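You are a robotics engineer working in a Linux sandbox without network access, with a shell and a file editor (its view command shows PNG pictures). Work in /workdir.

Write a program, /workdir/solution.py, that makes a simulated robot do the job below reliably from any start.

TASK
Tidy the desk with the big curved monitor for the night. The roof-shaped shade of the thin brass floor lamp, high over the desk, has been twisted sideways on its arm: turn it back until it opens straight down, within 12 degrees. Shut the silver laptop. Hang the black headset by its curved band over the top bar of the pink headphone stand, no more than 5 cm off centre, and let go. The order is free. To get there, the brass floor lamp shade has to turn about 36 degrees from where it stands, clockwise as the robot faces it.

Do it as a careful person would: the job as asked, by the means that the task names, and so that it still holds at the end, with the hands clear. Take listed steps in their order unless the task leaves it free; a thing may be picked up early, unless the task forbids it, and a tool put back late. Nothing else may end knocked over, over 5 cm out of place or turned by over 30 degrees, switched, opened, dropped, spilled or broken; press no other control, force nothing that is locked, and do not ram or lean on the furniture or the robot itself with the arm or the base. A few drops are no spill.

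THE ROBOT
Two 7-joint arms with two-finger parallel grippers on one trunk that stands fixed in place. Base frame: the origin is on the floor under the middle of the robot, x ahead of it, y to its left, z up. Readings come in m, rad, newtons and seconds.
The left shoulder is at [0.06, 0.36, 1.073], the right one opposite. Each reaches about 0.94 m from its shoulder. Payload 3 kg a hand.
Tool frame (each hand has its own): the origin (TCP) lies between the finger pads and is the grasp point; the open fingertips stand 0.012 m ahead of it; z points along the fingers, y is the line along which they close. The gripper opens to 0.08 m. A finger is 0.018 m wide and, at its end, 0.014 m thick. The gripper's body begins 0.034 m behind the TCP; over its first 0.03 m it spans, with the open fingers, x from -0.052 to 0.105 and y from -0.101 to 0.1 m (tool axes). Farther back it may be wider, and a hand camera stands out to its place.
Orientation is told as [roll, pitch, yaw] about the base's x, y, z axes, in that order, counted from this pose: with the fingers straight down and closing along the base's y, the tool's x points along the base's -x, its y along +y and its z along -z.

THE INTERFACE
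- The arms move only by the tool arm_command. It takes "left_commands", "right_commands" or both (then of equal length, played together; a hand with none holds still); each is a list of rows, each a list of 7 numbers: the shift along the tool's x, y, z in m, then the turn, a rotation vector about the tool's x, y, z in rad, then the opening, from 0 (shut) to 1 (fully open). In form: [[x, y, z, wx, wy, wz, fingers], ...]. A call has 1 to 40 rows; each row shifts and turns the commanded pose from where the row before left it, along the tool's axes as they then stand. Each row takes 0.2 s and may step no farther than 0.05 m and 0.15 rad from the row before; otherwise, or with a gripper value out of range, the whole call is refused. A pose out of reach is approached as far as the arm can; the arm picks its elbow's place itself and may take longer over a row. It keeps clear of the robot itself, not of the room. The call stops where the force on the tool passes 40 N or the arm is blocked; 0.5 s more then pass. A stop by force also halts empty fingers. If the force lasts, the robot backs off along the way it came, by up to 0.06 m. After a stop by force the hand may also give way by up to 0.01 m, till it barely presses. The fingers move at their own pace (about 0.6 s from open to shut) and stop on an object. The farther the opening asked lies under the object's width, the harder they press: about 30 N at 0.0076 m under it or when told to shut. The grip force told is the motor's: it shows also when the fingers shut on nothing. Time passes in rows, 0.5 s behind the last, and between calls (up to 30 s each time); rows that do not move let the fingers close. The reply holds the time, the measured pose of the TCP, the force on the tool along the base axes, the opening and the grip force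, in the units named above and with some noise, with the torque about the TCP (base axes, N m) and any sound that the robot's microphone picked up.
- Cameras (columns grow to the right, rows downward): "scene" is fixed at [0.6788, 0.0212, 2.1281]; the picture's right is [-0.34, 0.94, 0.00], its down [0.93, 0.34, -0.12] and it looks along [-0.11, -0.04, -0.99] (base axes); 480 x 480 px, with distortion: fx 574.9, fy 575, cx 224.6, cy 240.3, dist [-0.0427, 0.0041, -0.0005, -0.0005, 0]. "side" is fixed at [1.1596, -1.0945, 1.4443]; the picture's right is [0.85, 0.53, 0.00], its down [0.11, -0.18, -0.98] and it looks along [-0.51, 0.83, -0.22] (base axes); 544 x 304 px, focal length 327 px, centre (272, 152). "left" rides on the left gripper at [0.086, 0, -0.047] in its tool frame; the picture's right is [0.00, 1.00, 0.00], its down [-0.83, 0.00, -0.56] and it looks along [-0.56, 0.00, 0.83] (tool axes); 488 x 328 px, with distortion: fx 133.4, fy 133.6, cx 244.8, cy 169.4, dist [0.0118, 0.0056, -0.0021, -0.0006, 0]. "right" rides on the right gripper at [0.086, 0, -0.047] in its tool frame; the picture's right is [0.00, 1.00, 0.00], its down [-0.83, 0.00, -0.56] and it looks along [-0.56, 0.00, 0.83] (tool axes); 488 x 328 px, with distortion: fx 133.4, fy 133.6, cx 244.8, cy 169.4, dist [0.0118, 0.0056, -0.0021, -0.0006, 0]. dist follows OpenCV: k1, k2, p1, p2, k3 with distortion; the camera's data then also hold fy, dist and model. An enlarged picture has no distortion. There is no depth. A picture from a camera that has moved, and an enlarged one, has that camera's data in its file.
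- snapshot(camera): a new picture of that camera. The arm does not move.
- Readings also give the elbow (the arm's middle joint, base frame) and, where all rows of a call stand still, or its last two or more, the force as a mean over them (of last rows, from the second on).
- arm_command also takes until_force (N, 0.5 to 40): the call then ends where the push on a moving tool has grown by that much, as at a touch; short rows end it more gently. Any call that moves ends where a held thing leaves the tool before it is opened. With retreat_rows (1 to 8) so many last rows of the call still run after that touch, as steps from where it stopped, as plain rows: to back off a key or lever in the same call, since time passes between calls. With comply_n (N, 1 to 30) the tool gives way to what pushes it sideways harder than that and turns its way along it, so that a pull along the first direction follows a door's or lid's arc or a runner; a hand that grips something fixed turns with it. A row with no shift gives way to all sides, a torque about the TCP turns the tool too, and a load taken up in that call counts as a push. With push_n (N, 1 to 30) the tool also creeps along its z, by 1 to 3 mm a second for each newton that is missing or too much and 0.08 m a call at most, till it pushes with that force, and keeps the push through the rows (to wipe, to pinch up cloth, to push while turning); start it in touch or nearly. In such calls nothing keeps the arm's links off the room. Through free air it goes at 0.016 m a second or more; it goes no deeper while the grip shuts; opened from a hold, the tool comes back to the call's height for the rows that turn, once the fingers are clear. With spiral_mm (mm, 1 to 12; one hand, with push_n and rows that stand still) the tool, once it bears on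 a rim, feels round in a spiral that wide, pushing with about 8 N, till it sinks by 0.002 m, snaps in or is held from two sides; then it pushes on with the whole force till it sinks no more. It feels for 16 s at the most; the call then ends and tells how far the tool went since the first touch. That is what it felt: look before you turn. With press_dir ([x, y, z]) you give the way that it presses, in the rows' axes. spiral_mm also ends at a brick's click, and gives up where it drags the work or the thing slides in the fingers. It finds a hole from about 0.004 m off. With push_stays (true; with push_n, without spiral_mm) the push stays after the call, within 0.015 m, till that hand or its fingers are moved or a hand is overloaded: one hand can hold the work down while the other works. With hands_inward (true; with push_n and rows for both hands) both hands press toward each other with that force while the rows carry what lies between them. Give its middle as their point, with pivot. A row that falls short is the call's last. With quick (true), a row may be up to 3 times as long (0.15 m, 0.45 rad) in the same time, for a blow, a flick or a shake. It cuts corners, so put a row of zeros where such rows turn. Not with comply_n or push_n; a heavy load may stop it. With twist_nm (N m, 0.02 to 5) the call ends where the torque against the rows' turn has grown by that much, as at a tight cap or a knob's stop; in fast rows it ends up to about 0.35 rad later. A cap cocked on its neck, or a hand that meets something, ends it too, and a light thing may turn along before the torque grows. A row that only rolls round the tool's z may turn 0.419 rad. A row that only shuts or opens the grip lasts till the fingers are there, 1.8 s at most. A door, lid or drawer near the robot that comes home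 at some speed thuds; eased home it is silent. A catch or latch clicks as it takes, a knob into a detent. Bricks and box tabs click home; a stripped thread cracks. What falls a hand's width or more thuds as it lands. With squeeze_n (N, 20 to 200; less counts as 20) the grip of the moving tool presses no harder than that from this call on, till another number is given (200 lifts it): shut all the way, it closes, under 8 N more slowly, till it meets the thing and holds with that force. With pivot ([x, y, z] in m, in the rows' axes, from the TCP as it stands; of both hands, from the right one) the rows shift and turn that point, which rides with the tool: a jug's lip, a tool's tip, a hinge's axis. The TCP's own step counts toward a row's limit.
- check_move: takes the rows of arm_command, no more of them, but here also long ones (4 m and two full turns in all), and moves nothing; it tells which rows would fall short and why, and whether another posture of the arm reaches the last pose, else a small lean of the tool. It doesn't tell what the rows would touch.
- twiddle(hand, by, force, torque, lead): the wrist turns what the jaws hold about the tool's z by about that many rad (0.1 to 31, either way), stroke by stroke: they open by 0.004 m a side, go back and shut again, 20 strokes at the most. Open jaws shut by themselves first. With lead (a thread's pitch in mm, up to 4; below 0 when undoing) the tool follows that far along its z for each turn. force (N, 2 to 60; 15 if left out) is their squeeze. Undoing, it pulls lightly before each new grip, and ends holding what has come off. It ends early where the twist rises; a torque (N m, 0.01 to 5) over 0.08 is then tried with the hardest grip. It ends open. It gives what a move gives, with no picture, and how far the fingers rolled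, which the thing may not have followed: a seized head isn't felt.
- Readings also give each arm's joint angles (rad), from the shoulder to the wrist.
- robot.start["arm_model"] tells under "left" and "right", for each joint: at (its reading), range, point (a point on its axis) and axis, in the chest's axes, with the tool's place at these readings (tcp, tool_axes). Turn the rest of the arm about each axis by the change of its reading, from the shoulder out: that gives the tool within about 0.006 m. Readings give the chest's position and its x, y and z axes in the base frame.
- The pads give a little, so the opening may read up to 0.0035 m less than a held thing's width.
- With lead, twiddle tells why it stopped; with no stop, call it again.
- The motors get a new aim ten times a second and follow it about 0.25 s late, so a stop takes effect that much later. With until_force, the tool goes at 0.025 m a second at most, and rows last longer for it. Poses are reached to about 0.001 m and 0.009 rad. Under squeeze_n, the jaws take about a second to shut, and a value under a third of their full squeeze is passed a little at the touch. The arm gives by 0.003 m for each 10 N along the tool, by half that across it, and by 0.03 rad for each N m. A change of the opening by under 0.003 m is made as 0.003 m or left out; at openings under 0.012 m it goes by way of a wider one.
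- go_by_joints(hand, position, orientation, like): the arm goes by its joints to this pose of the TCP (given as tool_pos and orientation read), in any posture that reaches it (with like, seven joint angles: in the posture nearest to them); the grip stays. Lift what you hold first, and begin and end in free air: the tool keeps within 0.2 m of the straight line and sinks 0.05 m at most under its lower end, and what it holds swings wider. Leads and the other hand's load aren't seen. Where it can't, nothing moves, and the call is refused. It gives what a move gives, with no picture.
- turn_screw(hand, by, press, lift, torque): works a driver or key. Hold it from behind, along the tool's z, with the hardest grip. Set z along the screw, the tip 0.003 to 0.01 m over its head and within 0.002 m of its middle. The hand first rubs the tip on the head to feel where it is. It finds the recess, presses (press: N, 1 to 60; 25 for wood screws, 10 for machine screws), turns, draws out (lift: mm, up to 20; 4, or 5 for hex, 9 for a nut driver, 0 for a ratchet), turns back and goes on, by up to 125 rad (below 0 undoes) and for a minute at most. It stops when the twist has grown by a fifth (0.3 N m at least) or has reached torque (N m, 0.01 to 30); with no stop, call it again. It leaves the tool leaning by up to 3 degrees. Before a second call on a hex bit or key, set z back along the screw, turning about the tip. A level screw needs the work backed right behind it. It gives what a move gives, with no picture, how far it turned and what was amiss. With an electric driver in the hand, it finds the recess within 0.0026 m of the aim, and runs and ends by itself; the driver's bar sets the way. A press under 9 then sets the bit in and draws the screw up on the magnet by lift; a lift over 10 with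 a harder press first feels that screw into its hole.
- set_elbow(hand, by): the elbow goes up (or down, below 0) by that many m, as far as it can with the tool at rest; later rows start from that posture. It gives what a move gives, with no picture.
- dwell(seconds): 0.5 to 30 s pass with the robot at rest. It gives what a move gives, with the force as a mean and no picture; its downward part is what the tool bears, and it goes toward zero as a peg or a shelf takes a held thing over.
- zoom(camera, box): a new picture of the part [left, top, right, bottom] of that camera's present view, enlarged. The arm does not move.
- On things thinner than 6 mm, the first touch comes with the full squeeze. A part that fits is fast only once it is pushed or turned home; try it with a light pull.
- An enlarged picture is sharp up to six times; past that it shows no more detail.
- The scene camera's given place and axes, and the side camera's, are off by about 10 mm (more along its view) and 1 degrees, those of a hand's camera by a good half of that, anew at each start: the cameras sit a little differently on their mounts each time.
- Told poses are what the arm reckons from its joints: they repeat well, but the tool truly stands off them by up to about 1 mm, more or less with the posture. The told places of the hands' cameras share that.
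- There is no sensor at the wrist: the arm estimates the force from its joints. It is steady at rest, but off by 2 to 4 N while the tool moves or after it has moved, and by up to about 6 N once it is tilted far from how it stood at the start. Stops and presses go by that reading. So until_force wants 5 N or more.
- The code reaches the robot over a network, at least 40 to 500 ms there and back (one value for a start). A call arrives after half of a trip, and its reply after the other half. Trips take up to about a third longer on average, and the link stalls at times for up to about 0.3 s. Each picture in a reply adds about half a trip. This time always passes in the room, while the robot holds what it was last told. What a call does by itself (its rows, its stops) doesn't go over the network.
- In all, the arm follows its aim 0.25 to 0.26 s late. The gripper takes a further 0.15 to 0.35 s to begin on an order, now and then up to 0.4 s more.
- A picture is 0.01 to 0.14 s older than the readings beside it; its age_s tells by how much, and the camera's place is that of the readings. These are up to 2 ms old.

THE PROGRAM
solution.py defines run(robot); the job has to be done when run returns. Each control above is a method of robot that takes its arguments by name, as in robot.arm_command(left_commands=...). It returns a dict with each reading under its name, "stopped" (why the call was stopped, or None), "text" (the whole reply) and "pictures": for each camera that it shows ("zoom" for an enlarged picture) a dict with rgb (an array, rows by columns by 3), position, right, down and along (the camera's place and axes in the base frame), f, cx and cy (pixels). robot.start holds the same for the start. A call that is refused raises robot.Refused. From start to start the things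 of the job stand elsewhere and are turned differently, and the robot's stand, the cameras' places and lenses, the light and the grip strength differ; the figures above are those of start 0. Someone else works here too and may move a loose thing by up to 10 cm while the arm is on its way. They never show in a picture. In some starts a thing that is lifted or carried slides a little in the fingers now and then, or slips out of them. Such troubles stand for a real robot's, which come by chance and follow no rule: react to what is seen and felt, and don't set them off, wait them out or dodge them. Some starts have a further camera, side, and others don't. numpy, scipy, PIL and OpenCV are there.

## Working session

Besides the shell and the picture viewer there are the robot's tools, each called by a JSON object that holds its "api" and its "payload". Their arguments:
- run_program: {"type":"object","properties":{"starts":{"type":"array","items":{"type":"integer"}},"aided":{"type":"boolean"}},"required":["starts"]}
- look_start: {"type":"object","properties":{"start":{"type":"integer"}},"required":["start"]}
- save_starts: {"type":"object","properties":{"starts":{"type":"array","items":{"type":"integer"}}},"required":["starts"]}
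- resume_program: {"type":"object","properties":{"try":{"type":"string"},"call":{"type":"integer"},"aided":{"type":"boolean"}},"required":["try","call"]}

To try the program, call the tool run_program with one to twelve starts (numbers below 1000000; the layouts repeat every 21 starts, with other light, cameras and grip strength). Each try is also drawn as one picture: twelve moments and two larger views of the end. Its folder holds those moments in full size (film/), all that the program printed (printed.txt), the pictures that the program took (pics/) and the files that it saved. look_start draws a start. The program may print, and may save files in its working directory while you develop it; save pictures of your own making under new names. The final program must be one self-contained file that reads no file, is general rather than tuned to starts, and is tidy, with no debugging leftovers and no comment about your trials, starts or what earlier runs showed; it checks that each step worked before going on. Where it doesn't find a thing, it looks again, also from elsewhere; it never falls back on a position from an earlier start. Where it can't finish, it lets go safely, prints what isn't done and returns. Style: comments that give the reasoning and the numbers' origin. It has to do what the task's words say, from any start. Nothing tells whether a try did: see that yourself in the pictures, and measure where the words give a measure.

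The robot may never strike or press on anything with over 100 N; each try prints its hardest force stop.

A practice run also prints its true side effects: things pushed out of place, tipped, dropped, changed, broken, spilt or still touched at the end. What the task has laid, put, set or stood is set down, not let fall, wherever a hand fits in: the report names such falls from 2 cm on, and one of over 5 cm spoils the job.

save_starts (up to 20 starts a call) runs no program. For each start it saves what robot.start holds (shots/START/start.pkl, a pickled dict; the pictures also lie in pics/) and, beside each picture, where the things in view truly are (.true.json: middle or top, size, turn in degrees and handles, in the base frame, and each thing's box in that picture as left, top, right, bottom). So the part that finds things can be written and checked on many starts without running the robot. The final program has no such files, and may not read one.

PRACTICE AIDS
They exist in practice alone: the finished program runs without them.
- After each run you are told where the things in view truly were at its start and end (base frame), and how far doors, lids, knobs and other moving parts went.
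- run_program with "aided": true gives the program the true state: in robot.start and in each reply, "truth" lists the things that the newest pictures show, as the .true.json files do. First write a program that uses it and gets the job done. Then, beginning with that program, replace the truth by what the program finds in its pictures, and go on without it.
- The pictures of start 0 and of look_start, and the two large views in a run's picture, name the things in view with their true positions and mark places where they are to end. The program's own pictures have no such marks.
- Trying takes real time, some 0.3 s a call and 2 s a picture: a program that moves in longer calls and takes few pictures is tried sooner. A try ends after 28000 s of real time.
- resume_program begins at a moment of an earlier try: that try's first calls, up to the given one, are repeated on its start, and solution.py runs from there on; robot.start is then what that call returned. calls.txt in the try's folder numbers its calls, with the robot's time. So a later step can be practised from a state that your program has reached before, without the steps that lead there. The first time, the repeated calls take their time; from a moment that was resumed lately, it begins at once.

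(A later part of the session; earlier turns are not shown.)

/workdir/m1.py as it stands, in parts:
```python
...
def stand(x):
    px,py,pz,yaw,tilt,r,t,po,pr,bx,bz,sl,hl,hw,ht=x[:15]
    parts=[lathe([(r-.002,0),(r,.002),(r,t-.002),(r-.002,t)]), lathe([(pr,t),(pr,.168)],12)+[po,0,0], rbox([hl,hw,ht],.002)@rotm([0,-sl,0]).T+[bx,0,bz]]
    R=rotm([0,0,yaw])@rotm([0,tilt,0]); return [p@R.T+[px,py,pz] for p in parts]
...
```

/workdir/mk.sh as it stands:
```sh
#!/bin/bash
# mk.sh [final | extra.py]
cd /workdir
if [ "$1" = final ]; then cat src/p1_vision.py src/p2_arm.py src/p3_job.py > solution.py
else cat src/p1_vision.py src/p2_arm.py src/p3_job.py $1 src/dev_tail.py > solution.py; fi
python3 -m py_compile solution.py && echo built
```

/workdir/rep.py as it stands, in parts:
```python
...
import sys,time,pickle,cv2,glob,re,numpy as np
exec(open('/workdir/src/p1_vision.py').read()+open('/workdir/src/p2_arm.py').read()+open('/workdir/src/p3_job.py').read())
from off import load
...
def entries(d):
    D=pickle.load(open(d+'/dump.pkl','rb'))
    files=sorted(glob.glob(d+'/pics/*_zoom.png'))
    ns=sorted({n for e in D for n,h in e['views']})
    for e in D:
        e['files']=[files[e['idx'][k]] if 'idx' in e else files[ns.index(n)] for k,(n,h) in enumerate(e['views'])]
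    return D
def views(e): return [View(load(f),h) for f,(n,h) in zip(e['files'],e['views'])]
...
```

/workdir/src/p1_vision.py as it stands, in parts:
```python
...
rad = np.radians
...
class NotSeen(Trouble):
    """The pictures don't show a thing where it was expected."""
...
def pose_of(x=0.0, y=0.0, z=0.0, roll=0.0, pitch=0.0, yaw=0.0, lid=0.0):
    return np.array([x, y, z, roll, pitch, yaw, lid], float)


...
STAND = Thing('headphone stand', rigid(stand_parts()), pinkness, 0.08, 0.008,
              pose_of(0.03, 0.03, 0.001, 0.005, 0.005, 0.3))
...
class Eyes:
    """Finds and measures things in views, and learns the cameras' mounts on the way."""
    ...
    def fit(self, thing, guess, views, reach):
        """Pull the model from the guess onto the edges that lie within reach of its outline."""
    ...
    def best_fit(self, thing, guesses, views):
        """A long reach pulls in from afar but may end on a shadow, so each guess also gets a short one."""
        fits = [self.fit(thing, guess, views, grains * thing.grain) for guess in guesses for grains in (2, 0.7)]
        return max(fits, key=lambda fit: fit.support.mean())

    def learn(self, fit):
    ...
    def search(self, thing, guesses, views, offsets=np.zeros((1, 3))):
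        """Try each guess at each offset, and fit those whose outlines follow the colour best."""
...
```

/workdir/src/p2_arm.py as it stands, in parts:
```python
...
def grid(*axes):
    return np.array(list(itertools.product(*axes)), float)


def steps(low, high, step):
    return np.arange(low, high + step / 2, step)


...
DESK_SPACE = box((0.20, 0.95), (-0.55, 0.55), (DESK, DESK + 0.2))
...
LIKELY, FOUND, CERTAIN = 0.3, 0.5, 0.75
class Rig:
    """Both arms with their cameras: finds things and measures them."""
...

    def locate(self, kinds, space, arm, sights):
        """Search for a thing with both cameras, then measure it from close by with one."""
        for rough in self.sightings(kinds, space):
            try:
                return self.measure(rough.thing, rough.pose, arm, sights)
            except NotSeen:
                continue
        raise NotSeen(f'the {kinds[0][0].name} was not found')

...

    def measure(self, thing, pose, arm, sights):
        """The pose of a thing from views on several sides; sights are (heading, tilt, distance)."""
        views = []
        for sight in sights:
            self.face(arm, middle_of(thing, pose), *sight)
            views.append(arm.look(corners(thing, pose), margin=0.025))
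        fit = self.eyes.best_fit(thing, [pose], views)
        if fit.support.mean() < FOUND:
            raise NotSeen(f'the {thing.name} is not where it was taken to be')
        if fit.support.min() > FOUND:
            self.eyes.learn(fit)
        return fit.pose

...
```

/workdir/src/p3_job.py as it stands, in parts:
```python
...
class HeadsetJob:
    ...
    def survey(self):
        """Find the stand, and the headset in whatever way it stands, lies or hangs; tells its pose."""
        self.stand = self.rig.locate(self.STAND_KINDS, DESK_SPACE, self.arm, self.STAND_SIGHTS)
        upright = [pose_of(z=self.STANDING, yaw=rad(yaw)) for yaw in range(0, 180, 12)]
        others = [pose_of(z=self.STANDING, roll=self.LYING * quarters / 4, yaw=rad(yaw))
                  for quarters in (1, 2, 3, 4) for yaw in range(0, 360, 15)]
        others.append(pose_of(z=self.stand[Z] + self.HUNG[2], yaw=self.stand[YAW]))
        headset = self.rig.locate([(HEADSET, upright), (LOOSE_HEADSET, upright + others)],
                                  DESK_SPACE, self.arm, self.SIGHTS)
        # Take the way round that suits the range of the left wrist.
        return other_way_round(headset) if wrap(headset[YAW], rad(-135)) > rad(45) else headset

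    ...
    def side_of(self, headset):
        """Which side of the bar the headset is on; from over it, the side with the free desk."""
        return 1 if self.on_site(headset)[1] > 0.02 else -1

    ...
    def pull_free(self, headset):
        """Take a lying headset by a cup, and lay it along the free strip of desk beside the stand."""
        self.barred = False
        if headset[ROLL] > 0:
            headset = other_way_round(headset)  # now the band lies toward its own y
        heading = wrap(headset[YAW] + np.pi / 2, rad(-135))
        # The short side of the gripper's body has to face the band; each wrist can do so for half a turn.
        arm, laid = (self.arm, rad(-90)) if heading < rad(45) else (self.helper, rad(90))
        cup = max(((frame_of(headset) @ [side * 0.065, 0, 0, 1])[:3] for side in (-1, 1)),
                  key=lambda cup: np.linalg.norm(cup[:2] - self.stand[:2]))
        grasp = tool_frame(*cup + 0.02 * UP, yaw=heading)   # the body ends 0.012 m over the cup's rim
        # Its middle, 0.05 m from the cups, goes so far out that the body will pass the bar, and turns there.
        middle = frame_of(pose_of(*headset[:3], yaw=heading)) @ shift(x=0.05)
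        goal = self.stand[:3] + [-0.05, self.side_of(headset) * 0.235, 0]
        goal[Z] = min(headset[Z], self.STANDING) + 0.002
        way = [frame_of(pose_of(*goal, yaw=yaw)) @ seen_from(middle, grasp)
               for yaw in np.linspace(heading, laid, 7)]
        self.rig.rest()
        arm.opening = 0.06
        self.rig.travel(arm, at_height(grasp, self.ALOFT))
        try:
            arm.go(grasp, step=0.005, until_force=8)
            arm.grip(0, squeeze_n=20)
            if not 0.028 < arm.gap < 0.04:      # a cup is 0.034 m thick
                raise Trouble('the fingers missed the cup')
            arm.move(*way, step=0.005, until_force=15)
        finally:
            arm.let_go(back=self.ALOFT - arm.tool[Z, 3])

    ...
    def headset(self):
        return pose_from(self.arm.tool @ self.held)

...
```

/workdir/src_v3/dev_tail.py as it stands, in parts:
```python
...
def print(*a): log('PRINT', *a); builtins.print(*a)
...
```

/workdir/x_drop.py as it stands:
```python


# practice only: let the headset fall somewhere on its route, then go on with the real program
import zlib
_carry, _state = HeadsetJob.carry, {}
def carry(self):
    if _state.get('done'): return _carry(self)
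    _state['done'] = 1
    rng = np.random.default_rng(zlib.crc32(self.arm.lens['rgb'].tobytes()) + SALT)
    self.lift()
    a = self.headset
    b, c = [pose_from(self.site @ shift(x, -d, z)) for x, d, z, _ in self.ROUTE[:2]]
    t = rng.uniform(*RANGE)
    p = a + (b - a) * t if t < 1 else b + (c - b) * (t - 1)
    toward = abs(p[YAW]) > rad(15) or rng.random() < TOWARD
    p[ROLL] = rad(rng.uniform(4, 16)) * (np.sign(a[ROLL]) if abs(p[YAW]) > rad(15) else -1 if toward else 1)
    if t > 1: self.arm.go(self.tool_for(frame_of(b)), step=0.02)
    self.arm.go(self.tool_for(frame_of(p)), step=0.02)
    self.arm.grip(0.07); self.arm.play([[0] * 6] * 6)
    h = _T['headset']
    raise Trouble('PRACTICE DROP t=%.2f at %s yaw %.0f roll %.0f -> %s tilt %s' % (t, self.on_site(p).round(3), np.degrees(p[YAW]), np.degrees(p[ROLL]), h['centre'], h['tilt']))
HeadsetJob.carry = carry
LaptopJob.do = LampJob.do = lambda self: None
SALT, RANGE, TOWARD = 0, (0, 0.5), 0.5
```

```bash
cd /workdir && cat > t4.py <<'E'
from rep import *
for d in ['runs/028_start63','runs/025_start53','runs/028_start60','runs/027_start58']:
    D=entries(d)
    for e in D:
        if e['kind']=='fit' and e['T']=='STAND' and (e['support'].mean()<0.75 or d.endswith('60') or d.endswith('58')):
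            eyes=Eyes(); eyes.mounts,eyes.doubt=e['mounts']
            vs=views(e); t=time.process_time()
            g=[e['guess']+pose_of(yaw=rad(y)) for y in range(0,360,30)]
            f=eyes.best_fit(STAND,g,vs); t1=time.process_time()
            span=steps(-0.016,0.016,0.004)
            f2=eyes.search(STAND,g,vs,grid(span,span,[0])); t2=time.process_time()
            print(d,[n for n,h in e['views']],e['support'].round(2),(e['pose']*U).round(0)[[0,1,5]],'->',f.support.round(2),(f.pose*U).round(0)[[0,1,5]],'%.1fs'%(t1-t),f2.support.round(2),(f2.pose*U).round(0)[[0,1,5]],'%.1fs'%(t2-t1))
E
python3 t4.py
```

```text
runs/028_start63 [41, 43, 45] [0.57 0.72 0.46] [ 531.  221. -177.] -> [0.94 0.93 0.92] [531. 221.   0.] 1.4s [0.94 0.93 0.92] [531. 221.   0.] 0.5s
runs/028_start63 [70, 72, 74] [0.29 0.35 0.42] [ 281. -508.  -45.] -> [0.37 0.43 0.42] [ 286. -512.  227.] 1.5s [0.47 0.49 0.34] [ 270. -522.  -44.] 0.5s
runs/028_start63 [108, 110, 112] [0.61 0.57 0.48] [ 574.  470. -168.] -> [1.   0.98 1.  ] [574. 470. -26.] 1.4s [1.   0.98 1.  ] [574. 470. -26.] 0.5s
runs/028_start63 [173, 175, 177] [0.29 0.27 0.3 ] [ 277. -429.   41.] -> [0.27 0.26 0.36] [ 279. -435.   67.] 1.3s [0.35 0.29 0.32] [ 260. -436.   91.] 0.5s
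runs/028_start63 [241, 243, 245] [0.28 0.29 0.35] [ 284. -509.  -51.] -> [0.38 0.35 0.34] [ 288. -511.  122.] 1.5s [0.52 0.53 0.29] [ 266. -522.  -44.] 0.5s
runs/028_start63 [254, 256, 258] [0.37 0.39 0.36] [ 287. -503. -131.] -> [0.37 0.4  0.4 ] [ 287. -502. -116.] 1.4s [0.38 0.38 0.43] [ 288. -514.  202.] 0.5s
runs/028_start63 [322, 324, 326] [0.3  0.28 0.38] [ 282. -511.  -55.] -> [0.37 0.35 0.38] [ 282. -511.  223.] 1.4s [0.48 0.4  0.34] [ 276. -495.   70.] 0.5s
runs/028_start63 [336, 338, 340] [0.35 0.35 0.35] [ 286. -507. -131.] -> [0.38 0.36 0.43] [ 288. -501.  -63.] 1.4s [0.4  0.39 0.33] [ 274. -494.   60.] 0.5s
runs/028_start63 [410, 412, 414] [0.4  0.38 0.4 ] [ 283. -497.    5.] -> [0.48 0.44 0.43] [ 283. -495.  261.] 1.4s [0.45 0.43 0.37] [ 282. -492.  123.] 0.5s
runs/028_start63 [423, 425, 427] [0.38 0.41 0.35] [ 279. -493.  -38.] -> [0.42 0.4  0.47] [ 282. -494.  302.] 1.4s [0.41 0.42 0.44] [ 284. -493.  230.] 0.5s
runs/028_start63 [515, 517, 519] [0.32 0.29 0.38] [ 280. -503.  -44.] -> [0.35 0.37 0.36] [ 281. -502.  127.] 1.5s [0.5  0.48 0.39] [ 265. -522.  -44.] 0.5s
runs/028_start63 [529, 531, 533] [0.11 0.   0.02] [ 258. -457.  116.] -> [0.03 0.09 0.03] [ 256. -453.  364.] 1.3s [0.04 0.15 0.03] [ 264. -465.  252.] 0.5s
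runs/028_start63 [542, 544, 546] [0.72 0.58 0.4 ] [ 598.  479. -117.] -> [1.   1.   0.92] [598. 479.  -5.] 1.4s [1.   1.   0.92] [598. 479.  -5.] 0.5s
runs/028_start63 [599, 601, 603] [0.65 0.57 0.45] [ 595.  425. -162.] -> [1.   0.99 1.  ] [595. 425. -14.] 1.4s [1.   0.99 1.  ] [595. 425. -14.] 0.5s
runs/025_start53 [279, 281, 283] [0.45 0.58 0.59] [475. 200. -31.] -> [0.45 0.58 0.59] [475. 200. -31.] 1.4s [0.63 0.55 0.58] [476. 206. -18.] 0.5s
runs/025_start53 [295, 297, 299] [0.46 0.6  0.59] [475. 201. -29.] -> [0.46 0.6  0.59] [475. 201. -29.] 1.4s [0.6  0.59 0.56] [476. 205. -18.] 0.5s
runs/028_start60 [12, 14, 16] [0.96 0.91 0.87] [480. 169.   0.] -> [0.97 0.92 0.87] [480. 169.   0.] 1.4s [0.97 0.92 0.87] [480. 169.   0.] 0.5s
runs/028_start60 [41, 43, 45] [0.9  0.87 0.82] [480. 169.  -0.] -> [0.9  0.87 0.82] [480. 169.  -0.] 1.4s [0.9  0.87 0.82] [480. 169.  -0.] 0.5s
runs/028_start60 [69, 71, 73] [0.98 0.92 0.87] [480. 169.   0.] -> [0.98 0.92 0.87] [480. 169.   0.] 1.4s [0.98 0.92 0.87] [480. 169.   0.] 0.5s
runs/028_start60 [180, 182] [0.57 0.71] [481. 169.  -1.] -> [0.57 0.71] [481. 169.  -1.] 0.9s [0.59 0.61] [481. 169.  -7.] 0.3s
runs/027_start58 [12, 14, 16] [0.95 0.79 0.89] [481. 171.   0.] -> [0.95 0.79 0.89] [481. 171.   0.] 1.3s [0.94 0.87 0.89] [481. 171.   2.] 0.5s
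runs/027_start58 [43, 45, 47] [0.53 0.58 0.71] [480. 171.  48.] -> [0.93 0.8  0.94] [480. 171. 360.] 1.4s [0.93 0.8  0.94] [480. 171. 360.] 0.5s
runs/027_start58 [71, 73, 75] [0.97 0.82 0.84] [481. 171.  -0.] -> [0.97 0.82 0.84] [481. 171.  -0.] 1.3s [0.97 0.82 0.84] [481. 171.   0.] 0.5s
runs/027_start58 [95, 97, 99] [0.94 0.81 0.9 ] [481. 171.  -0.] -> [0.94 0.81 0.91] [481. 171.  -0.] 1.3s [0.94 0.81 0.91] [481. 171.  -0.] 0.5s
runs/027_start58 [120, 122, 124] [0.91 0.82 0.9 ] [481. 171.  -0.] -> [0.91 0.82 0.9 ] [481. 171.  -0.] 1.3s [0.91 0.82 0.9 ] [481. 171.  -0.] 0.5s
runs/027_start58 [180, 182] [0.54 0.7 ] [480. 171.  -3.] -> [0.54 0.7 ] [480. 171.  -3.] 0.9s [0.51 0.71] [480. 171.  -2.] 0.3s
```

```bash
cd /workdir && cp -r src src_v4 && python3 - <<'E'
p='src/p2_arm.py'
s=open(p).read()
s=s.replace("""    def locate(self, kinds, space, arm, sights):
""","""    def locate(self, kinds, space, arm, sights, **options):
""")
s=s.replace("""                return self.measure(rough.thing, rough.pose, arm, sights)
""","""                return self.measure(rough.thing, rough.pose, arm, sights, **options)
""")
s=s.replace("""    def measure(self, thing, pose, arm, sights):
        \"\"\"The pose of a thing from views on several sides; sights are (heading, tilt, distance).\"\"\"
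""","""    def measure(self, thing, pose, arm, sights, turns=(0,)):
        \"\"\"The pose of a thing from views on several sides; sights are (heading, tilt, distance).

        Where the heading is in doubt, turns lists by how many degrees it may be off.
        \"\"\"
""")
s=s.replace("""        fit = self.eyes.best_fit(thing, [pose], views)
        if fit.support.mean() < FOUND:
            raise NotSeen(f'the {thing.name} is not where it was taken to be')
""","""        fit = self.eyes.best_fit(thing, [pose + pose_of(yaw=rad(yaw)) for yaw in turns], views)
        if fit.support.mean() < FOUND:
            raise NotSeen(f'the {thing.name} is not where it was taken to be')
""")
open(p,'w').write(s)
p='src/p3_job.py'
s=open(p).read()
s=s.replace("""        self.stand = self.rig.locate(self.STAND_KINDS, DESK_SPACE, self.arm, self.STAND_SIGHTS)
""","""        # From afar the round foot makes most of the outline, so the close views decide the heading.
        self.stand = self.rig.locate(self.STAND_KINDS, DESK_SPACE, self.arm, self.STAND_SIGHTS,
                                     turns=range(-180, 180, 30))
""")
s=s.replace("""        goal = self.stand[:3] + [-0.05, self.side_of(headset) * 0.235, 0]
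""","""        goal = self.stand[:3] + [-0.05, 0.235 if headset[Y] > self.stand[Y] + 0.02 else -0.235, 0]
""")
open(p,'w').write(s)
p='src/p1_vision.py'
s=open(p).read()
s=s.replace("""        fits = [self.fit(thing, guess, views, grains * thing.grain) for guess in guesses for grains in (2, 0.7)]
""","""        fits = [self.fit(thing, guess, views, grains * thing.grain)
                for guess in guesses for grains in (2, 0.7)]
""")
open(p,'w').write(s)
E
grep -n "stand\[YAW\]" src/*.py; ./lg.sh runs/028_start60 200 | sed -n 28,100p
```

```text
src/p3_job.py:148:        others.append(pose_of(z=self.stand[Z] + self.HUNG[2], yaw=self.stand[YAW]))
src/p3_job.py:167:        return frame_of(pose_of(*self.stand[:3], yaw=self.stand[YAW]))
CONFIRM LOOSE_HEADSET [33] [0.84] err 0.461 -0.011 0.774 -0.21 0.02 -1.572 0 pose [460.7 -11.2 774.1 -12 1.2 -90.1 0] 0.3s
  #34 L 40 {} t 72.5 [0.4809 0.0046 0.9065] [-11 -0 -48] F [1.8 -0.2 -0.9] gap 0 stopped in row 38 (left hand): the held thing left the tool; the commanded pose is now the 
    SHORT 0.0115 0.928
  #35 L 1 {} t 73.7 [0.4808 0.0047 0.9071] [-11 -0 -48] F [2.1 -0.4 -0.7] gap 0.016  
  #36 L 3 {} t 74.9 [0.4872 0.0119 0.9591] [-11 -0 -48] F [-0.8 0.8 -0.2] gap 0.016  
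PRINT Hanging the headset: the left hand was stopped: stopped in row 38 (left hand): the held thing left the tool; the commanded pose is now the measured one
  #37 L 15 {} t 78.5 [0.3003 0.2195 1.3499] [0 0 -0] F [1.9 -0.9 -1.3] gap 0.08  
SEARCH STAND [38 39] [0.69 0.47] err 0.477 0.171 0.721 0.001 0.001 -0.015 0 pose [477 170.8 721.3 0.1 0 -0.8 0] 1.2s
  #40 L 8 {} t 82.2 [0.3851 0.1065 1.0768] [0 -11 35] F [1 -0.1 1.3] gap 0.08  
  #42 L 5 {} t 84 [0.4164 0.1716 1.0921] [-1 0 -0] F [0.8 -1.4 2.2] gap 0.08  
  #44 L 9 {} t 86.5 [0.4419 0.2666 1.0611] [0 -11 -70] F [-1.1 -0.6 -0.4] gap 0.08  
FIT STAND [41 43 45] [0.9  0.87 0.82] err 0.48 0.169 0.721 -0.002 -0.001 -0.001 0 moved [2.8 -2.3 -0.7 -0.2 -0.1 0.8 0] mounts [0.5 -6 4.2 1.5 -5 3.7 0 0 0 0 0 0]
  #46 L 9 {} t 89.2 [0.3006 0.2183 1.3498] [0 -0 1] F [1.3 -0.2 1] gap 0.08  
SEARCH HEADSET [47 48] [0.38 0.32] err 0.48 0.041 0.762 -0.078 0.001 2.111 0 pose [479.7 40.6 761.9 -4.5 0.1 121 0] 3.0s
SEARCH LOOSE_HEADSET [47 48] [0.63 0.95] err 0.488 0.036 0.752 1.803 0.003 2.175 0 pose [487.7 35.6 751.6 103.3 0.2 124.6 0] 19.8s
  #49 L 10 {} t 114.8 [0.4321 0.0489 1.0472] [-0 -2 -0] F [-0.1 0.4 -1] gap 0.08  
  #51 L 12 {} t 118 [0.4793 0.1441 1.043] [0 -6 -70] F [-0.2 -0.1 2.2] gap 0.08  
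FIT LOOSE_HEADSET [50 52] [0.76 0.57] err 0.484 0.037 0.757 1.791 0.005 2.179 0 moved [-3.6 1.5 5.1 -0.7 0.1 0.2 0] mounts [0.3 -6.7 3.5 2.1 -5.5 4 0 0 0 0 0 0]
  #53 L 10 {} t 120.9 [0.2994 0.2196 1.3497] [0 -0 0] F [0.2 0.3 -0.9] gap 0.08  
  #54 L 0 {'hand': 'left' 'position': [0.3 0.22 1.35] 'orientation': [0 0 0] 'like': [0.504 -0.74 0.01 2.004 0.01 1.878 0.513]} t 122.8 [0.2997 0.2201 1.3499] [0 -0 0] F [-0.2 0.2 -0.8] gap 0.08  
  #55 L 16 {} t 127.1 [0.5205 -0.0177 0.9596] [0 0 35] F [0.4 -0.4 -0.3] gap 0.0601  
  #56 L 37 {'until_force': 8} t 135.3 [0.5217 -0.0168 0.7782] [-0 -0 35] F [-0.2 -1.3 1.3] gap 0.0601  
  #57 L 1 {'squeeze_n': 20} t 137.1 [0.5217 -0.0165 0.7783] [-0 -0 35] F [-0.5 -1 1.1] gap 0.034  
  #58 L 40 {'until_force': 15} t 145.7 [0.4148 -0.1464 0.7786] [-0 0 27] F [1.6 1.7 3.3] gap 0.034  
  #59 L 40 {'until_force': 15} t 154.3 [0.3634 -0.1142 0.778] [-0 0 -17] F [2.1 -1.3 -0.2] gap 0.034  
  #60 L 40 {'until_force': 15} t 162.9 [0.3502 -0.0561 0.778] [-0 0 -61] F [1.1 -1 -0.4] gap 0.034  
  #61 L 27 {'until_force': 15} t 168.9 [0.3645 -0.0174 0.7778] [-0 0 -90] F [-0.3 0.3 2.3] gap 0.034  
  #62 L 1 {} t 170.1 [0.3645 -0.0173 0.7789] [-0 0 -91] F [0 1.1 2.3] gap 0.05  
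  #63 L 10 {} t 172.7 [0.3657 -0.0166 0.9602] [-0 -0 -91] F [-0.4 1.1 0] gap 0.05  
  #64 L 12 {} t 175.7 [0.2977 0.2197 1.35] [-0 -0 0] F [0.1 -0.3 -0.4] gap 0.08  
  #65 L 0 {'hand': 'left' 'position': [0.3 0.22 1.35] 'orientation': [0 0 0] 'like': [0.504 -0.74 0.01 2.004 0.01 1.878 0.513]} t 177.9 [0.2996 0.2207 1.3499] [0 -0 0] F [0.1 0.4 1.9] gap 0.08  
SEARCH STAND [66 67] [0.62 0.5 ] err 0.476 0.17 0.721 0.001 -0.001 0.107 0 pose [475.5 170 721.3 0 -0 6.1 0] 1.5s
  #68 L 8 {} t 181.9 [0.3808 0.1043 1.0757] [0 -11 35] F [0.1 1.1 0.9] gap 0.08  
  #70 L 5 {} t 183.7 [0.4147 0.1695 1.0927] [0 0 -0] F [2.2 -0.1 0.5] gap 0.08  
  #72 L 9 {} t 186.2 [0.4407 0.266 1.0602] [0 -11 -70] F [-1.7 -0.7 0.9] gap 0.08  
FIT STAND [69 71 73] [0.98 0.92 0.87] err 0.48 0.169 0.72 -0.002 -0 0.005 0 moved [4.9 -1 -1 -0.1 0 -5.9 0] mounts [-0 -6.3 3.3 0.2 -3.9 5.2 0 0 0 0 0 0]
  #74 L 9 {} t 188.9 [0.2991 0.2215 1.3493] [-0 -1 0] F [-0.2 -0.9 2.3] gap 0.08  
SEARCH HEADSET [75 76] [0.46 0.43] err 0.426 -0.021 0.762 0.023 -0.003 -0.013 0 pose [426.2 -20.8 761.6 1.3 -0.2 -0.7 0] 2.9s
SEARCH LOOSE_HEADSET [75 76] [0.87 0.98] err 0.429 -0.024 0.752 1.876 -0.019 -0.015 0 pose [429.1 -24.2 752.2 107.5 -1.1 -0.9 0] 19.2s
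  #77 L 11 {} t 214.2 [0.3877 -0.0711 1.0537] [0 6 -0] F [3.9 -0.6 0.9] gap 0.08  
    SHORT 0.0039 0.006
  #79 L 9 {} t 216.7 [0.4093 -0.015 1.0512] [-0 2 -70] F [0.3 0 1.9] gap 0.08  
FIT LOOSE_HEADSET [78 80] [0.73 0.77] err 0.429 -0.02 0.757 1.869 -0 -0.015 0 moved [0 4.4 5.2 -0.4 1.1 0 0] mounts [-0.1 -6.5 3.2 0.7 -4.9 5.4 0 0 0 0 0 0]
  #81 L 9 {} t 219.4 [0.4279 -0.149 0.9605] [-0 -0 -0] F [2.1 0.7 0.1] gap 0.0378  
CONFIRM HEADSET [82] [0.88] err 0.43 -0.019 0.757 1.806 -0.001 -0.019 0 pose [429.7 -18.6 757.2 103.5 -0.1 -1.1 0] 0.1s
  #83 L 3 {} t 220.9 [0.4275 -0.1495 0.9286] [-0 -0 -0] F [1.1 -0.7 0.8] gap 0.0349  
CONFIRM HEADSET [84] [0.86] err 0.43 -0.018 0.757 1.806 -0.001 -0.019 0 pose [430.2 -18.2 757.2 103.5 -0 -1.1 0] 0.1s
  #85 L 40 {'until_force': 8} t 229.7 [0.4272 -0.1482 0.7724] [0 -0 -1] F [1.2 0.5 1] gap 0.0349  
  #86 L 9 {'until_force': 8} t 232.1 [0.4276 -0.1484 0.7362] [0 0 -1] F [0.7 -1.6 0.6] gap 0.0349  
  #87 L 8 {'until_force': 8} t 234.1 [0.4278 -0.1484 0.7324] [0 0 -1] F [1 -2.3 1.9] gap 0.0349 TOUCH r7
  #88 L 1 {} t 234.9 [0.4279 -0.1484 0.7334] [0 0 -1] F [0.8 -1.7 1.9] gap 0.0349  
  #89 L 1 {'squeeze_n': 20} t 236.7 [0.4278 -0.1485 0.7334] [0 0 -1] F [0.6 -2.1 1.9] gap 0.0168  
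  #90 L 19 {} t 241.6 [0.429 -0.071 0.9044] [0 0 -1] F [1.1 0.7 -2.5] gap 0.016  
CONFIRM LOOSE_HEADSET [91] [0.77] err 0.431 -0.029 0.767 0.316 -0.012 -0.035 0 pose [430.7 -28.5 767 18.1 -0.7 -2 0] 0.5s
  #92 L 1 {} t 243.2 [0.4304 -0.0714 0.9047] [-0 1 -1] F [0.2 0.1 -2.3] gap 0.016  
  #93 L 7 {'until_force': 6} t 245.2 [0.4315 -0.0705 0.8921] [0 1 -1] F [-1.3 1 0.6] gap 0.016  
  #94 L 1 {} t 246.4 [0.4315 -0.0707 0.8921] [0 1 -1] F [-0.3 0.5 0.8] gap 0.0221  
CONFIRM LOOSE_HEADSET [95] [0.78] err 0.432 -0.028 0.756 0.336 0.007 -0.025 0 pose [432.3 -28.5 756.4 19.2 0.4 -1.4 0] 0.1s
  #96 L 16 {} t 250.4 [0.4616 -0.014 0.8827] [-0 0 -2] F [-0.1 0.4 2] gap 0.0221  
CONFIRM LOOSE_HEADSET [97] [0.78] err 0.432 -0.015 0.759 0.008 0.005 -0.022 0 pose [432.2 -14.8 758.6 0.4 0.3 -1.3 0] 0.2s
  #98 L 1 {} t 251.6 [0.4605 -0.0167 0.8859] [0 0 -1] F [0.1 -1.1 0.8] gap 0.0221  
  #99 L 1 {'squeeze_n': 200} t 252.8 [0.4604 -0.017 0.8859] [0 0 -1] F [-0.9 -0.9 3.2] gap 0.016  
CONFIRM LOOSE_HEADSET [100] [0.84] err 0.432 -0.014 0.758 0.012 0.01 -0.024 0 pose [432.3 -14.3 758 0.7 0.6 -1.3 0] 0.2s
  #101 L 7 {} t 255.1 [0.46 -0.0504 0.8996] [11 0 -1] F [1.4 0.2 -0.1] gap 0.016  
CONFIRM LOOSE_HEADSET [102] [0.85] err 0.432 -0.023 0.774 0.204 0.015 -0.019 0 pose [431.7 -23 774.3 11.7 0.9 -1.1 0] 0.2s
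  #103 L 13 {} t 258.7 [0.4784 0.0024 0.9169] [12 -1 1] F [3.2 -2.7 -1.2] gap 0.016  
  #104 R 10 {} t 261.6 [0.3831 -0.2054 1.0811] [-0 -36 72] F [0.1 -0.1 1.5] gap 0.08  
CONFIRM LOOSE_HEADSET [105 106] [0.94 0.81] err 0.451 0.03 0.792 0.212 -0.009 -0.001 0 pose [450.5 30 792 12.1 -0.5 -0 0] 0.5s
CONFIRM STAND [107 108] [0.95 0.85] err 0.481 0.17 0.719 -0.002 0 0.001 0 pose [480.5 170 719.2 -0.1 0 0.1 0] 0.1s
  #109 L 23 {} t 268.2 [0.5148 0.1013 0.916] [12 -1 1] F [1.4 -0.1 -2.4] gap 0.016  
CONFIRM LOOSE_HEADSET [110 111] [0.87 0.88] err 0.488 0.129 0.791 0.21 -0.01 -0.002 0 pose [487.6 129.1 790.5 12 -0.6 -0.1 0] 0.5s
CONFIRM STAND [112 113] [0.76 0.77] err 0.481 0.171 0.719 -0.002 -0.002 -0.009 0 pose [481.3 170.8 718.6 -0.1 -0.1 -0.5 0] 0.1s
  #114 L 20 {} t 274 [0.5154 0.1695 0.9183] [-1 0 -0] F [-0.3 -0.4 -1.7] gap 0.016  
```

```bash
cd /workdir && sed -i 's/^SALT, RANGE, TOWARD = .*/SALT, RANGE, TOWARD = 1, (0, 1.2), 0.1/' x_drop.py && ./mk.sh x_drop.py
```

```text
built
```

{"api": "run_program", "payload": {"starts": [105,106,107,108,109,110,111,112,113,114,115,116], "aided": true}}

```text
start 105: the program ran to its end; ended at 212 s after 111 calls; force stops 0; side effects: none; picture: runs/029_start105/film.png
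truly, at the start (base frame, m): brass floor lamp shade middle [0.711, 0.067, 1.32], turned to -36.0 degrees (shut -40.0, open 40.0); silver laptop lid middle [0.786, -0.242, 0.844], turned to 104.1 degrees (shut 0.0, open 130.0); headset middle [0.417, 0.048, 0.813], turned -9.0 degrees; headphone stand middle [0.528, 0.22, 0.812], turned -90.0 degrees
truly, at the end (base frame, m): brass floor lamp shade middle [0.711, 0.067, 1.32], turned to -36.0 degrees (shut -40.0, open 40.0); silver laptop lid middle [0.786, -0.242, 0.844], turned to 104.1 degrees (shut 0.0, open 130.0); headset middle [0.538, 0.221, 0.828], turned 89.0 degrees; headphone stand middle [0.528, 0.22, 0.812], turned -90.0 degrees
truly, parts that move: brass floor lamp shade turns from -40 (shut) to 40 (open) degrees: -36 at the start, -36 to -36 on the way, -36 at the end; silver laptop lid turns from 0 (shut) to 130 (open) degrees: 104.1 at the start, 104.1 to 104.1 on the way, 104.1 at the end; silver laptop power button slides from 0 (shut) to 2 (open) mm: -0 at the start, -0 to -0 on the way, -0 at the end; mist diffuser lid turns from 0 (shut) to 100 (open) degrees: -0 at the start, -0 to -0 on the way, -0 at the end; brass floor lamp switch turns from -12 (shut) to 12 (open) degrees: -12 at the start, -12 to -12 on the way, -12 at the end
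Hanging the headset: PRACTICE DROP t=1.04 at [-0.029 -0.136  0.072] yaw -0 roll 6 -> [0.493, -0.064, 0.748] tilt 104
Done.

start 106: the program ran to its end; ended at 278 s after 136 calls; force stops 0; side effects: none; picture: runs/029_start106/film.png
truly, at the start (base frame, m): brass floor lamp shade middle [0.661, 0.017, 1.32], turned to -36.0 degrees (shut -40.0, open 40.0); silver laptop lid middle [0.736, -0.292, 0.844], turned to 104.1 degrees (shut 0.0, open 130.0); headset middle [0.407, 0.027, 0.813], turned 90.0 degrees; headphone stand middle [0.478, 0.17, 0.812], turned -90.0 degrees
truly, at the end (base frame, m): brass floor lamp shade middle [0.661, 0.017, 1.32], turned to -36.0 degrees (shut -40.0, open 40.0); silver laptop lid middle [0.736, -0.292, 0.844], turned to 104.1 degrees (shut 0.0, open 130.0); headset middle [0.489, 0.171, 0.828], turned 92.0 degrees; headphone stand middle [0.479, 0.171, 0.812], turned -88.0 degrees
truly, parts that move: brass floor lamp shade turns from -40 (shut) to 40 (open) degrees: -36 at the start, -36 to -36 on the way, -36 at the end; silver laptop lid turns from 0 (shut) to 130 (open) degrees: 104.1 at the start, 104.1 to 104.1 on the way, 104.1 at the end; silver laptop power button slides from 0 (shut) to 2 (open) mm: -0 at the start, -0 to -0 on the way, -0 at the end; mist diffuser lid turns from 0 (shut) to 100 (open) degrees: -0 at the start, -0 to -0 on the way, -0 at the end; mist diffuser mist button slides from 0 (shut) to 2 (open) mm: -0 at the start, -0 to -0 on the way, -0 at the end; brass floor lamp switch turns from -12 (shut) to 12 (open) degrees: -12 at the start, -12 to -12 on the way, -12 at the end
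Hanging the headset: PRACTICE DROP t=0.50 at [-0.052 -0.146  0.064] yaw 0 roll -12 -> [0.425, 0.051, 0.808] tilt 19
Done.

start 107: the program ran to its end; ended at 195 s after 112 calls; force stops 0; side effects: none; picture: runs/029_start107/film.png
truly, at the start (base frame, m): brass floor lamp shade middle [0.661, 0.017, 1.32], turned to -36.0 degrees (shut -40.0, open 40.0); silver laptop lid middle [0.735, -0.292, 0.844], turned to 104.1 degrees (shut 0.0, open 130.0); headset middle [0.37, -0.046, 0.813], turned 0.0 degrees; headphone stand middle [0.478, 0.17, 0.812], turned -90.0 degrees
truly, at the end (base frame, m): brass floor lamp shade middle [0.661, 0.017, 1.32], turned to -36.0 degrees (shut -40.0, open 40.0); silver laptop lid middle [0.735, -0.292, 0.844], turned to 104.1 degrees (shut 0.0, open 130.0); headset middle [0.488, 0.17, 0.828], turned 90.0 degrees; headphone stand middle [0.478, 0.17, 0.812], turned -90.0 degrees
truly, parts that move: brass floor lamp shade turns from -40 (shut) to 40 (open) degrees: -36 at the start, -36 to -36 on the way, -36 at the end; silver laptop lid turns from 0 (shut) to 130 (open) degrees: 104.1 at the start, 104.1 to 104.1 on the way, 104.1 at the end; brass floor lamp switch turns from -12 (shut) to 12 (open) degrees: -12 at the start, -12 to -12 on the way, -12 at the end
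Hanging the headset: PRACTICE DROP t=0.21 at [-0.084 -0.199  0.058] yaw -71 roll -14 -> [0.416, -0.019, 0.806] tilt 22
Done.

start 108: the program ran to its end; ended at 318 s after 147 calls; force stops 0; side effects: none; picture: runs/029_start108/film.png
truly, at the start (base frame, m): brass floor lamp shade middle [0.611, -0.033, 1.32], turned to -36.0 degrees (shut -40.0, open 40.0); silver laptop lid middle [0.686, -0.342, 0.844], turned to 104.1 degrees (shut 0.0, open 130.0); headset middle [0.317, -0.054, 0.813], turned 175.0 degrees; headphone stand middle [0.428, 0.12, 0.812], turned -90.0 degrees; brass floor lamp switch middle [0.741, -0.04, 1.337], turned to -12.0 degrees (shut -12.0, open 12.0)
truly, at the end (base frame, m): brass floor lamp shade middle [0.611, -0.033, 1.32], turned to -36.0 degrees (shut -40.0, open 40.0); silver laptop lid middle [0.686, -0.342, 0.844], turned to 104.1 degrees (shut 0.0, open 130.0); headset middle [0.438, 0.12, 0.828], turned 89.0 degrees; headphone stand middle [0.428, 0.12, 0.812], turned -90.0 degrees
truly, parts that move: brass floor lamp shade turns from -40 (shut) to 40 (open) degrees: -36 at the start, -36 to -36 on the way, -36 at the end; silver laptop lid turns from 0 (shut) to 130 (open) degrees: 104.1 at the start, 104.1 to 104.1 on the way, 104.1 at the end; brass floor lamp switch turns from -12 (shut) to 12 (open) degrees: -12 at the start, -12 to -12 on the way, -12 at the end; mist diffuser lid turns from 0 (shut) to 100 (open) degrees: -0 at the start, -0 to -0 on the way, -0 at the end; silver laptop power button slides from 0 (shut) to 2 (open) mm: -0 at the start, -0 to -0 on the way, -0 at the end
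Hanging the headset: the left hand was stopped: stopped in row 11 (left hand): the held thing left the tool; the commanded pose is now the measured one
Done.

start 109: the program ran to its end; ended at 301 s after 163 calls; force stops 0; side effects: none; picture: runs/029_start109/film.png
truly, at the start (base frame, m): brass floor lamp shade middle [0.711, -0.033, 1.32], turned to -36.0 degrees (shut -40.0, open 40.0); silver laptop lid middle [0.786, -0.342, 0.844], turned to 104.1 degrees (shut 0.0, open 130.0); headset middle [0.45, -0.015, 0.813], turned -86.0 degrees; headphone stand middle [0.528, 0.12, 0.812], turned -90.0 degrees
truly, at the end (base frame, m): brass floor lamp shade middle [0.711, -0.033, 1.32], turned to -36.0 degrees (shut -40.0, open 40.0); silver laptop lid middle [0.786, -0.342, 0.844], turned to 104.2 degrees (shut 0.0, open 130.0); headset middle [0.538, 0.12, 0.828], turned -90.0 degrees; headphone stand middle [0.528, 0.12, 0.812], turned -90.0 degrees
truly, parts that move: brass floor lamp shade turns from -40 (shut) to 40 (open) degrees: -36 at the start, -36 to -36 on the way, -36 at the end; silver laptop lid turns from 0 (shut) to 130 (open) degrees: 104.1 at the start, 104.1 to 104.2 on the way, 104.2 at the end; silver laptop power button slides from 0 (shut) to 2 (open) mm: -0 at the start, -0 to -0 on the way, -0 at the end; mist diffuser lid turns from 0 (shut) to 100 (open) degrees: -0 at the start, -0 to -0 on the way, -0 at the end; mist diffuser mist button slides from 0 (shut) to 2 (open) mm: -0 at the start, -0 to -0 on the way, -0 at the end; brass floor lamp switch turns from -12 (shut) to 12 (open) degrees: -12 at the start, -12 to -12 on the way, -12 at the end
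Hanging the headset: PRACTICE DROP t=0.28 at [-0.067 -0.143  0.061] yaw 3 roll 11 -> [0.47, -0.046, 0.809] tilt 18
Hanging the headset: the left hand was stopped: stopped in row 12 (left hand): the held thing left the tool; the commanded pose is now the measured one
Done.

start 110: the program ran to its end; ended at 230 s after 111 calls; force stops 0; side effects: none; picture: runs/029_start110/film.png
truly, at the start (base frame, m): brass floor lamp shade middle [0.711, 0.067, 1.32], turned to -36.0 degrees (shut -40.0, open 40.0); silver laptop lid middle [0.786, -0.242, 0.844], turned to 104.1 degrees (shut 0.0, open 130.0); headset middle [0.46, 0.092, 0.813], turned -94.0 degrees; headphone stand middle [0.528, 0.22, 0.812], turned -90.0 degrees
truly, at the end (base frame, m): brass floor lamp shade middle [0.711, 0.067, 1.32], turned to -36.0 degrees (shut -40.0, open 40.0); silver laptop lid middle [0.786, -0.242, 0.844], turned to 104.1 degrees (shut 0.0, open 130.0); headset middle [0.538, 0.221, 0.828], turned -90.0 degrees; headphone stand middle [0.527, 0.22, 0.812], turned -90.0 degrees
truly, parts that move: brass floor lamp shade turns from -40 (shut) to 40 (open) degrees: -36 at the start, -36 to -36 on the way, -36 at the end; silver laptop lid turns from 0 (shut) to 130 (open) degrees: 104.1 at the start, 104.1 to 104.1 on the way, 104.1 at the end; silver laptop power button slides from 0 (shut) to 2 (open) mm: -0 at the start, -0 to -0 on the way, -0 at the end; mist diffuser lid turns from 0 (shut) to 100 (open) degrees: -0 at the start, -0 to -0 on the way, -0 at the end; brass floor lamp switch turns from -12 (shut) to 12 (open) degrees: -12 at the start, -12 to -12 on the way, -12 at the end
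Hanging the headset: PRACTICE DROP t=0.45 at [-0.054 -0.138  0.063] yaw -2 roll 13 -> [0.465, -0.058, 0.748] tilt 104
Done.

start 111: the program ran to its end; ended at 216 s after 112 calls; force stops 0; side effects: none; picture: runs/029_start111/film.png
truly, at the start (base frame, m): brass floor lamp shade middle [0.661, 0.017, 1.32], turned to -36.0 degrees (shut -40.0, open 40.0); silver laptop lid middle [0.736, -0.292, 0.844], turned to 104.1 degrees (shut 0.0, open 130.0); headset middle [0.395, 0.048, 0.813], turned 89.0 degrees; headphone stand middle [0.478, 0.17, 0.812], turned -90.0 degrees
truly, at the end (base frame, m): brass floor lamp shade middle [0.661, 0.017, 1.32], turned to -36.0 degrees (shut -40.0, open 40.0); silver laptop lid middle [0.736, -0.292, 0.844], turned to 104.1 degrees (shut 0.0, open 130.0); headset middle [0.488, 0.172, 0.828], turned 91.0 degrees; headphone stand middle [0.478, 0.17, 0.812], turned -90.0 degrees
truly, parts that move: brass floor lamp shade turns from -40 (shut) to 40 (open) degrees: -36 at the start, -36 to -36 on the way, -36 at the end; silver laptop lid turns from 0 (shut) to 130 (open) degrees: 104.1 at the start, 104.1 to 104.1 on the way, 104.1 at the end; silver laptop power button slides from 0 (shut) to 2 (open) mm: -0 at the start, -0 to -0 on the way, -0 at the end; mist diffuser lid turns from 0 (shut) to 100 (open) degrees: -0 at the start, -0 to -0 on the way, -0 at the end; brass floor lamp switch turns from -12 (shut) to 12 (open) degrees: -12 at the start, -12 to -12 on the way, -12 at the end
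Hanging the headset: PRACTICE DROP t=0.47 at [-0.06  -0.14   0.063] yaw -0 roll 11 -> [0.42, -0.106, 0.748] tilt 104
Done.

start 112: the program ran to its end; ended at 203 s after 114 calls; force stops 0; side effects: none; picture: runs/029_start112/film.png
truly, at the start (base frame, m): brass floor lamp shade middle [0.61, -0.083, 1.32], turned to -36.0 degrees (shut -40.0, open 40.0); silver laptop lid middle [0.685, -0.392, 0.844], turned to 104.1 degrees (shut 0.0, open 130.0); headset middle [0.355, -0.051, 0.813], turned 84.0 degrees; headphone stand middle [0.428, 0.07, 0.812], turned -90.0 degrees; brass floor lamp switch middle [0.741, -0.09, 1.337], turned to -12.0 degrees (shut -12.0, open 12.0)
truly, at the end (base frame, m): brass floor lamp shade middle [0.61, -0.083, 1.32], turned to -36.0 degrees (shut -40.0, open 40.0); silver laptop lid middle [0.685, -0.392, 0.844], turned to 104.1 degrees (shut 0.0, open 130.0); headset middle [0.438, 0.069, 0.828], turned 89.0 degrees; headphone stand middle [0.428, 0.07, 0.812], turned -90.0 degrees
truly, parts that move: brass floor lamp shade turns from -40 (shut) to 40 (open) degrees: -36 at the start, -36 to -36 on the way, -36 at the end; silver laptop lid turns from 0 (shut) to 130 (open) degrees: 104.1 at the start, 104.1 to 104.1 on the way, 104.1 at the end; brass floor lamp switch turns from -12 (shut) to 12 (open) degrees: -12 at the start, -12 to -12 on the way, -12 at the end; silver laptop power button slides from 0 (shut) to 2 (open) mm: -0 at the start, -0 to -0 on the way, -0 at the end; mist diffuser lid turns from 0 (shut) to 100 (open) degrees: -0 at the start, -0 to -0 on the way, -0 at the end
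Hanging the headset: PRACTICE DROP t=0.74 at [-0.041 -0.14   0.068] yaw -2 roll 15 -> [0.376, -0.213, 0.748] tilt 104
Done.

start 113: the program ran to its end; ended at 196 s after 112 calls; force stops 0; side effects: none; picture: runs/029_start113/film.png
truly, at the start (base frame, m): brass floor lamp shade middle [0.661, -0.083, 1.32], turned to -36.0 degrees (shut -40.0, open 40.0); silver laptop lid middle [0.736, -0.392, 0.844], turned to 104.1 degrees (shut 0.0, open 130.0); headset middle [0.359, -0.178, 0.813], turned 178.0 degrees; headphone stand middle [0.478, 0.07, 0.812], turned -90.0 degrees
truly, at the end (base frame, m): brass floor lamp shade middle [0.661, -0.083, 1.32], turned to -36.0 degrees (shut -40.0, open 40.0); silver laptop lid middle [0.736, -0.392, 0.844], turned to 104.1 degrees (shut 0.0, open 130.0); headset middle [0.488, 0.07, 0.828], turned -90.0 degrees; headphone stand middle [0.478, 0.07, 0.812], turned -90.0 degrees
truly, parts that move: brass floor lamp shade turns from -40 (shut) to 40 (open) degrees: -36 at the start, -36 to -36 on the way, -36 at the end; silver laptop lid turns from 0 (shut) to 130 (open) degrees: 104.1 at the start, 104.1 to 104.1 on the way, 104.1 at the end; silver laptop power button slides from 0 (shut) to 2 (open) mm: -0 at the start, -0 to -0 on the way, -0 at the end; brass floor lamp switch turns from -12 (shut) to 12 (open) degrees: -12 at the start, -12 to -12 on the way, -12 at the end
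Hanging the headset: PRACTICE DROP t=0.25 at [-0.093 -0.221  0.06 ] yaw -69 roll -13 -> [0.414, -0.142, 0.808] tilt 19
Done.

start 114: the program ran to its end; ended at 199 s after 114 calls; force stops 0; side effects: none; picture: runs/029_start114/film.png
truly, at the start (base frame, m): brass floor lamp shade middle [0.661, -0.033, 1.32], turned to -36.0 degrees (shut -40.0, open 40.0); silver laptop lid middle [0.735, -0.342, 0.844], turned to 104.1 degrees (shut 0.0, open 130.0); headset middle [0.415, -0.001, 0.813], turned 93.0 degrees; headphone stand middle [0.478, 0.12, 0.812], turned -90.0 degrees
truly, at the end (base frame, m): brass floor lamp shade middle [0.661, -0.033, 1.32], turned to -36.0 degrees (shut -40.0, open 40.0); silver laptop lid middle [0.736, -0.342, 0.844], turned to 104.2 degrees (shut 0.0, open 130.0); headset middle [0.488, 0.119, 0.828], turned 90.0 degrees; headphone stand middle [0.478, 0.12, 0.812], turned -90.0 degrees
truly, parts that move: brass floor lamp shade turns from -40 (shut) to 40 (open) degrees: -36 at the start, -36 to -36 on the way, -36 at the end; silver laptop lid turns from 0 (shut) to 130 (open) degrees: 104.1 at the start, 104.1 to 104.2 on the way, 104.2 at the end; silver laptop power button slides from 0 (shut) to 2 (open) mm: -0 at the start, -0 to -0 on the way, -0 at the end; brass floor lamp switch turns from -12 (shut) to 12 (open) degrees: -12 at the start, -12 to -12 on the way, -12 at the end
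Hanging the headset: PRACTICE DROP t=1.07 at [-0.027 -0.133  0.072] yaw -0 roll 7 -> [0.481, -0.101, 0.748] tilt 104
Done.

start 115: the program ran to its end; ended at 192 s after 111 calls; force stops 0; side effects: none; picture: runs/029_start115/film.png
truly, at the start (base frame, m): brass floor lamp shade middle [0.611, -0.033, 1.32], turned to -36.0 degrees (shut -40.0, open 40.0); silver laptop lid middle [0.685, -0.342, 0.844], turned to 104.1 degrees (shut 0.0, open 130.0); headset middle [0.312, -0.056, 0.813], turned -5.0 degrees; headphone stand middle [0.428, 0.12, 0.812], turned -90.0 degrees; brass floor lamp switch middle [0.741, -0.04, 1.337], turned to -12.0 degrees (shut -12.0, open 12.0)
truly, at the end (base frame, m): brass floor lamp shade middle [0.611, -0.033, 1.32], turned to -36.0 degrees (shut -40.0, open 40.0); silver laptop lid middle [0.685, -0.342, 0.844], turned to 104.1 degrees (shut 0.0, open 130.0); headset middle [0.438, 0.12, 0.828], turned 90.0 degrees; headphone stand middle [0.428, 0.12, 0.812], turned -90.0 degrees
truly, parts that move: brass floor lamp shade turns from -40 (shut) to 40 (open) degrees: -36 at the start, -36 to -36 on the way, -36 at the end; silver laptop lid turns from 0 (shut) to 130 (open) degrees: 104.1 at the start, 104.1 to 104.1 on the way, 104.1 at the end; brass floor lamp switch turns from -12 (shut) to 12 (open) degrees: -12 at the start, -12 to -12 on the way, -12 at the end; silver laptop power button slides from 0 (shut) to 2 (open) mm: -0 at the start, -0 to -0 on the way, -0 at the end; mist diffuser lid turns from 0 (shut) to 100 (open) degrees: -0 at the start, -0 to -0 on the way, -0 at the end
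Hanging the headset: PRACTICE DROP t=1.05 at [-0.028 -0.135  0.072] yaw 0 roll 10 -> [0.385, -0.166, 0.748] tilt 104
Done.

start 116: the program ran to its end; ended at 194 s after 112 calls; force stops 0; side effects: none; picture: runs/029_start116/film.png
truly, at the start (base frame, m): brass floor lamp shade middle [0.661, 0.017, 1.32], turned to -36.0 degrees (shut -40.0, open 40.0); silver laptop lid middle [0.736, -0.292, 0.844], turned to 104.1 degrees (shut 0.0, open 130.0); headset middle [0.389, 0.052, 0.813], turned 97.0 degrees; headphone stand middle [0.478, 0.17, 0.812], turned -90.0 degrees
truly, at the end (base frame, m): brass floor lamp shade middle [0.661, 0.017, 1.32], turned to -36.0 degrees (shut -40.0, open 40.0); silver laptop lid middle [0.736, -0.292, 0.844], turned to 104.1 degrees (shut 0.0, open 130.0); headset middle [0.488, 0.169, 0.828], turned 89.0 degrees; headphone stand middle [0.477, 0.17, 0.812], turned -90.0 degrees
truly, parts that move: brass floor lamp shade turns from -40 (shut) to 40 (open) degrees: -36 at the start, -36 to -36 on the way, -36 at the end; silver laptop lid turns from 0 (shut) to 130 (open) degrees: 104.1 at the start, 104.1 to 104.1 on the way, 104.1 at the end; mist diffuser lid turns from 0 (shut) to 100 (open) degrees: -0 at the start, -0 to -0 on the way, -0 at the end; silver laptop power button slides from 0 (shut) to 2 (open) mm: -0 at the start, -0 to -0 on the way, -0 at the end; brass floor lamp switch turns from -12 (shut) to 12 (open) degrees: -12 at the start, -12 to -12 on the way, -12 at the end
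Hanging the headset: PRACTICE DROP t=0.82 at [-0.041 -0.14   0.069] yaw 1 roll 12 -> [0.435, -0.116, 0.748] tilt 104
Done.
```

```bash
cd /workdir && cat > x_move.py <<'E'


# practice only: the first look at each thing is made stale by a random shift, as if it was moved afterwards
import zlib
_locate, _state = Rig.locate, {}
def locate(self, kinds, space, arm, sights, **kw):
    pose = _locate(self, kinds, space, arm, sights, **kw)
    name = kinds[0][0].name
    rng = _state.setdefault('rng', np.random.default_rng(zlib.crc32(self.left.lens['rgb'].tobytes()) + SALT))
    chosen = _state.setdefault('chosen', ['laptop', 'lamp shade', rng.choice(['headset', 'headphone stand'])])
    if name in chosen:
        chosen.remove(name)
        d, a = rng.uniform(0.015, 0.10), rng.uniform(0, 2 * np.pi)
        pose = pose + pose_of(d * np.cos(a), d * np.sin(a), yaw=rad(rng.uniform(-10, 10)))
        print('STALE', name, round(d * np.cos(a), 3), round(d * np.sin(a), 3))
    return pose
Rig.locate = locate
SALT = 0
E
./mk.sh x_move.py
```

```text
built
```

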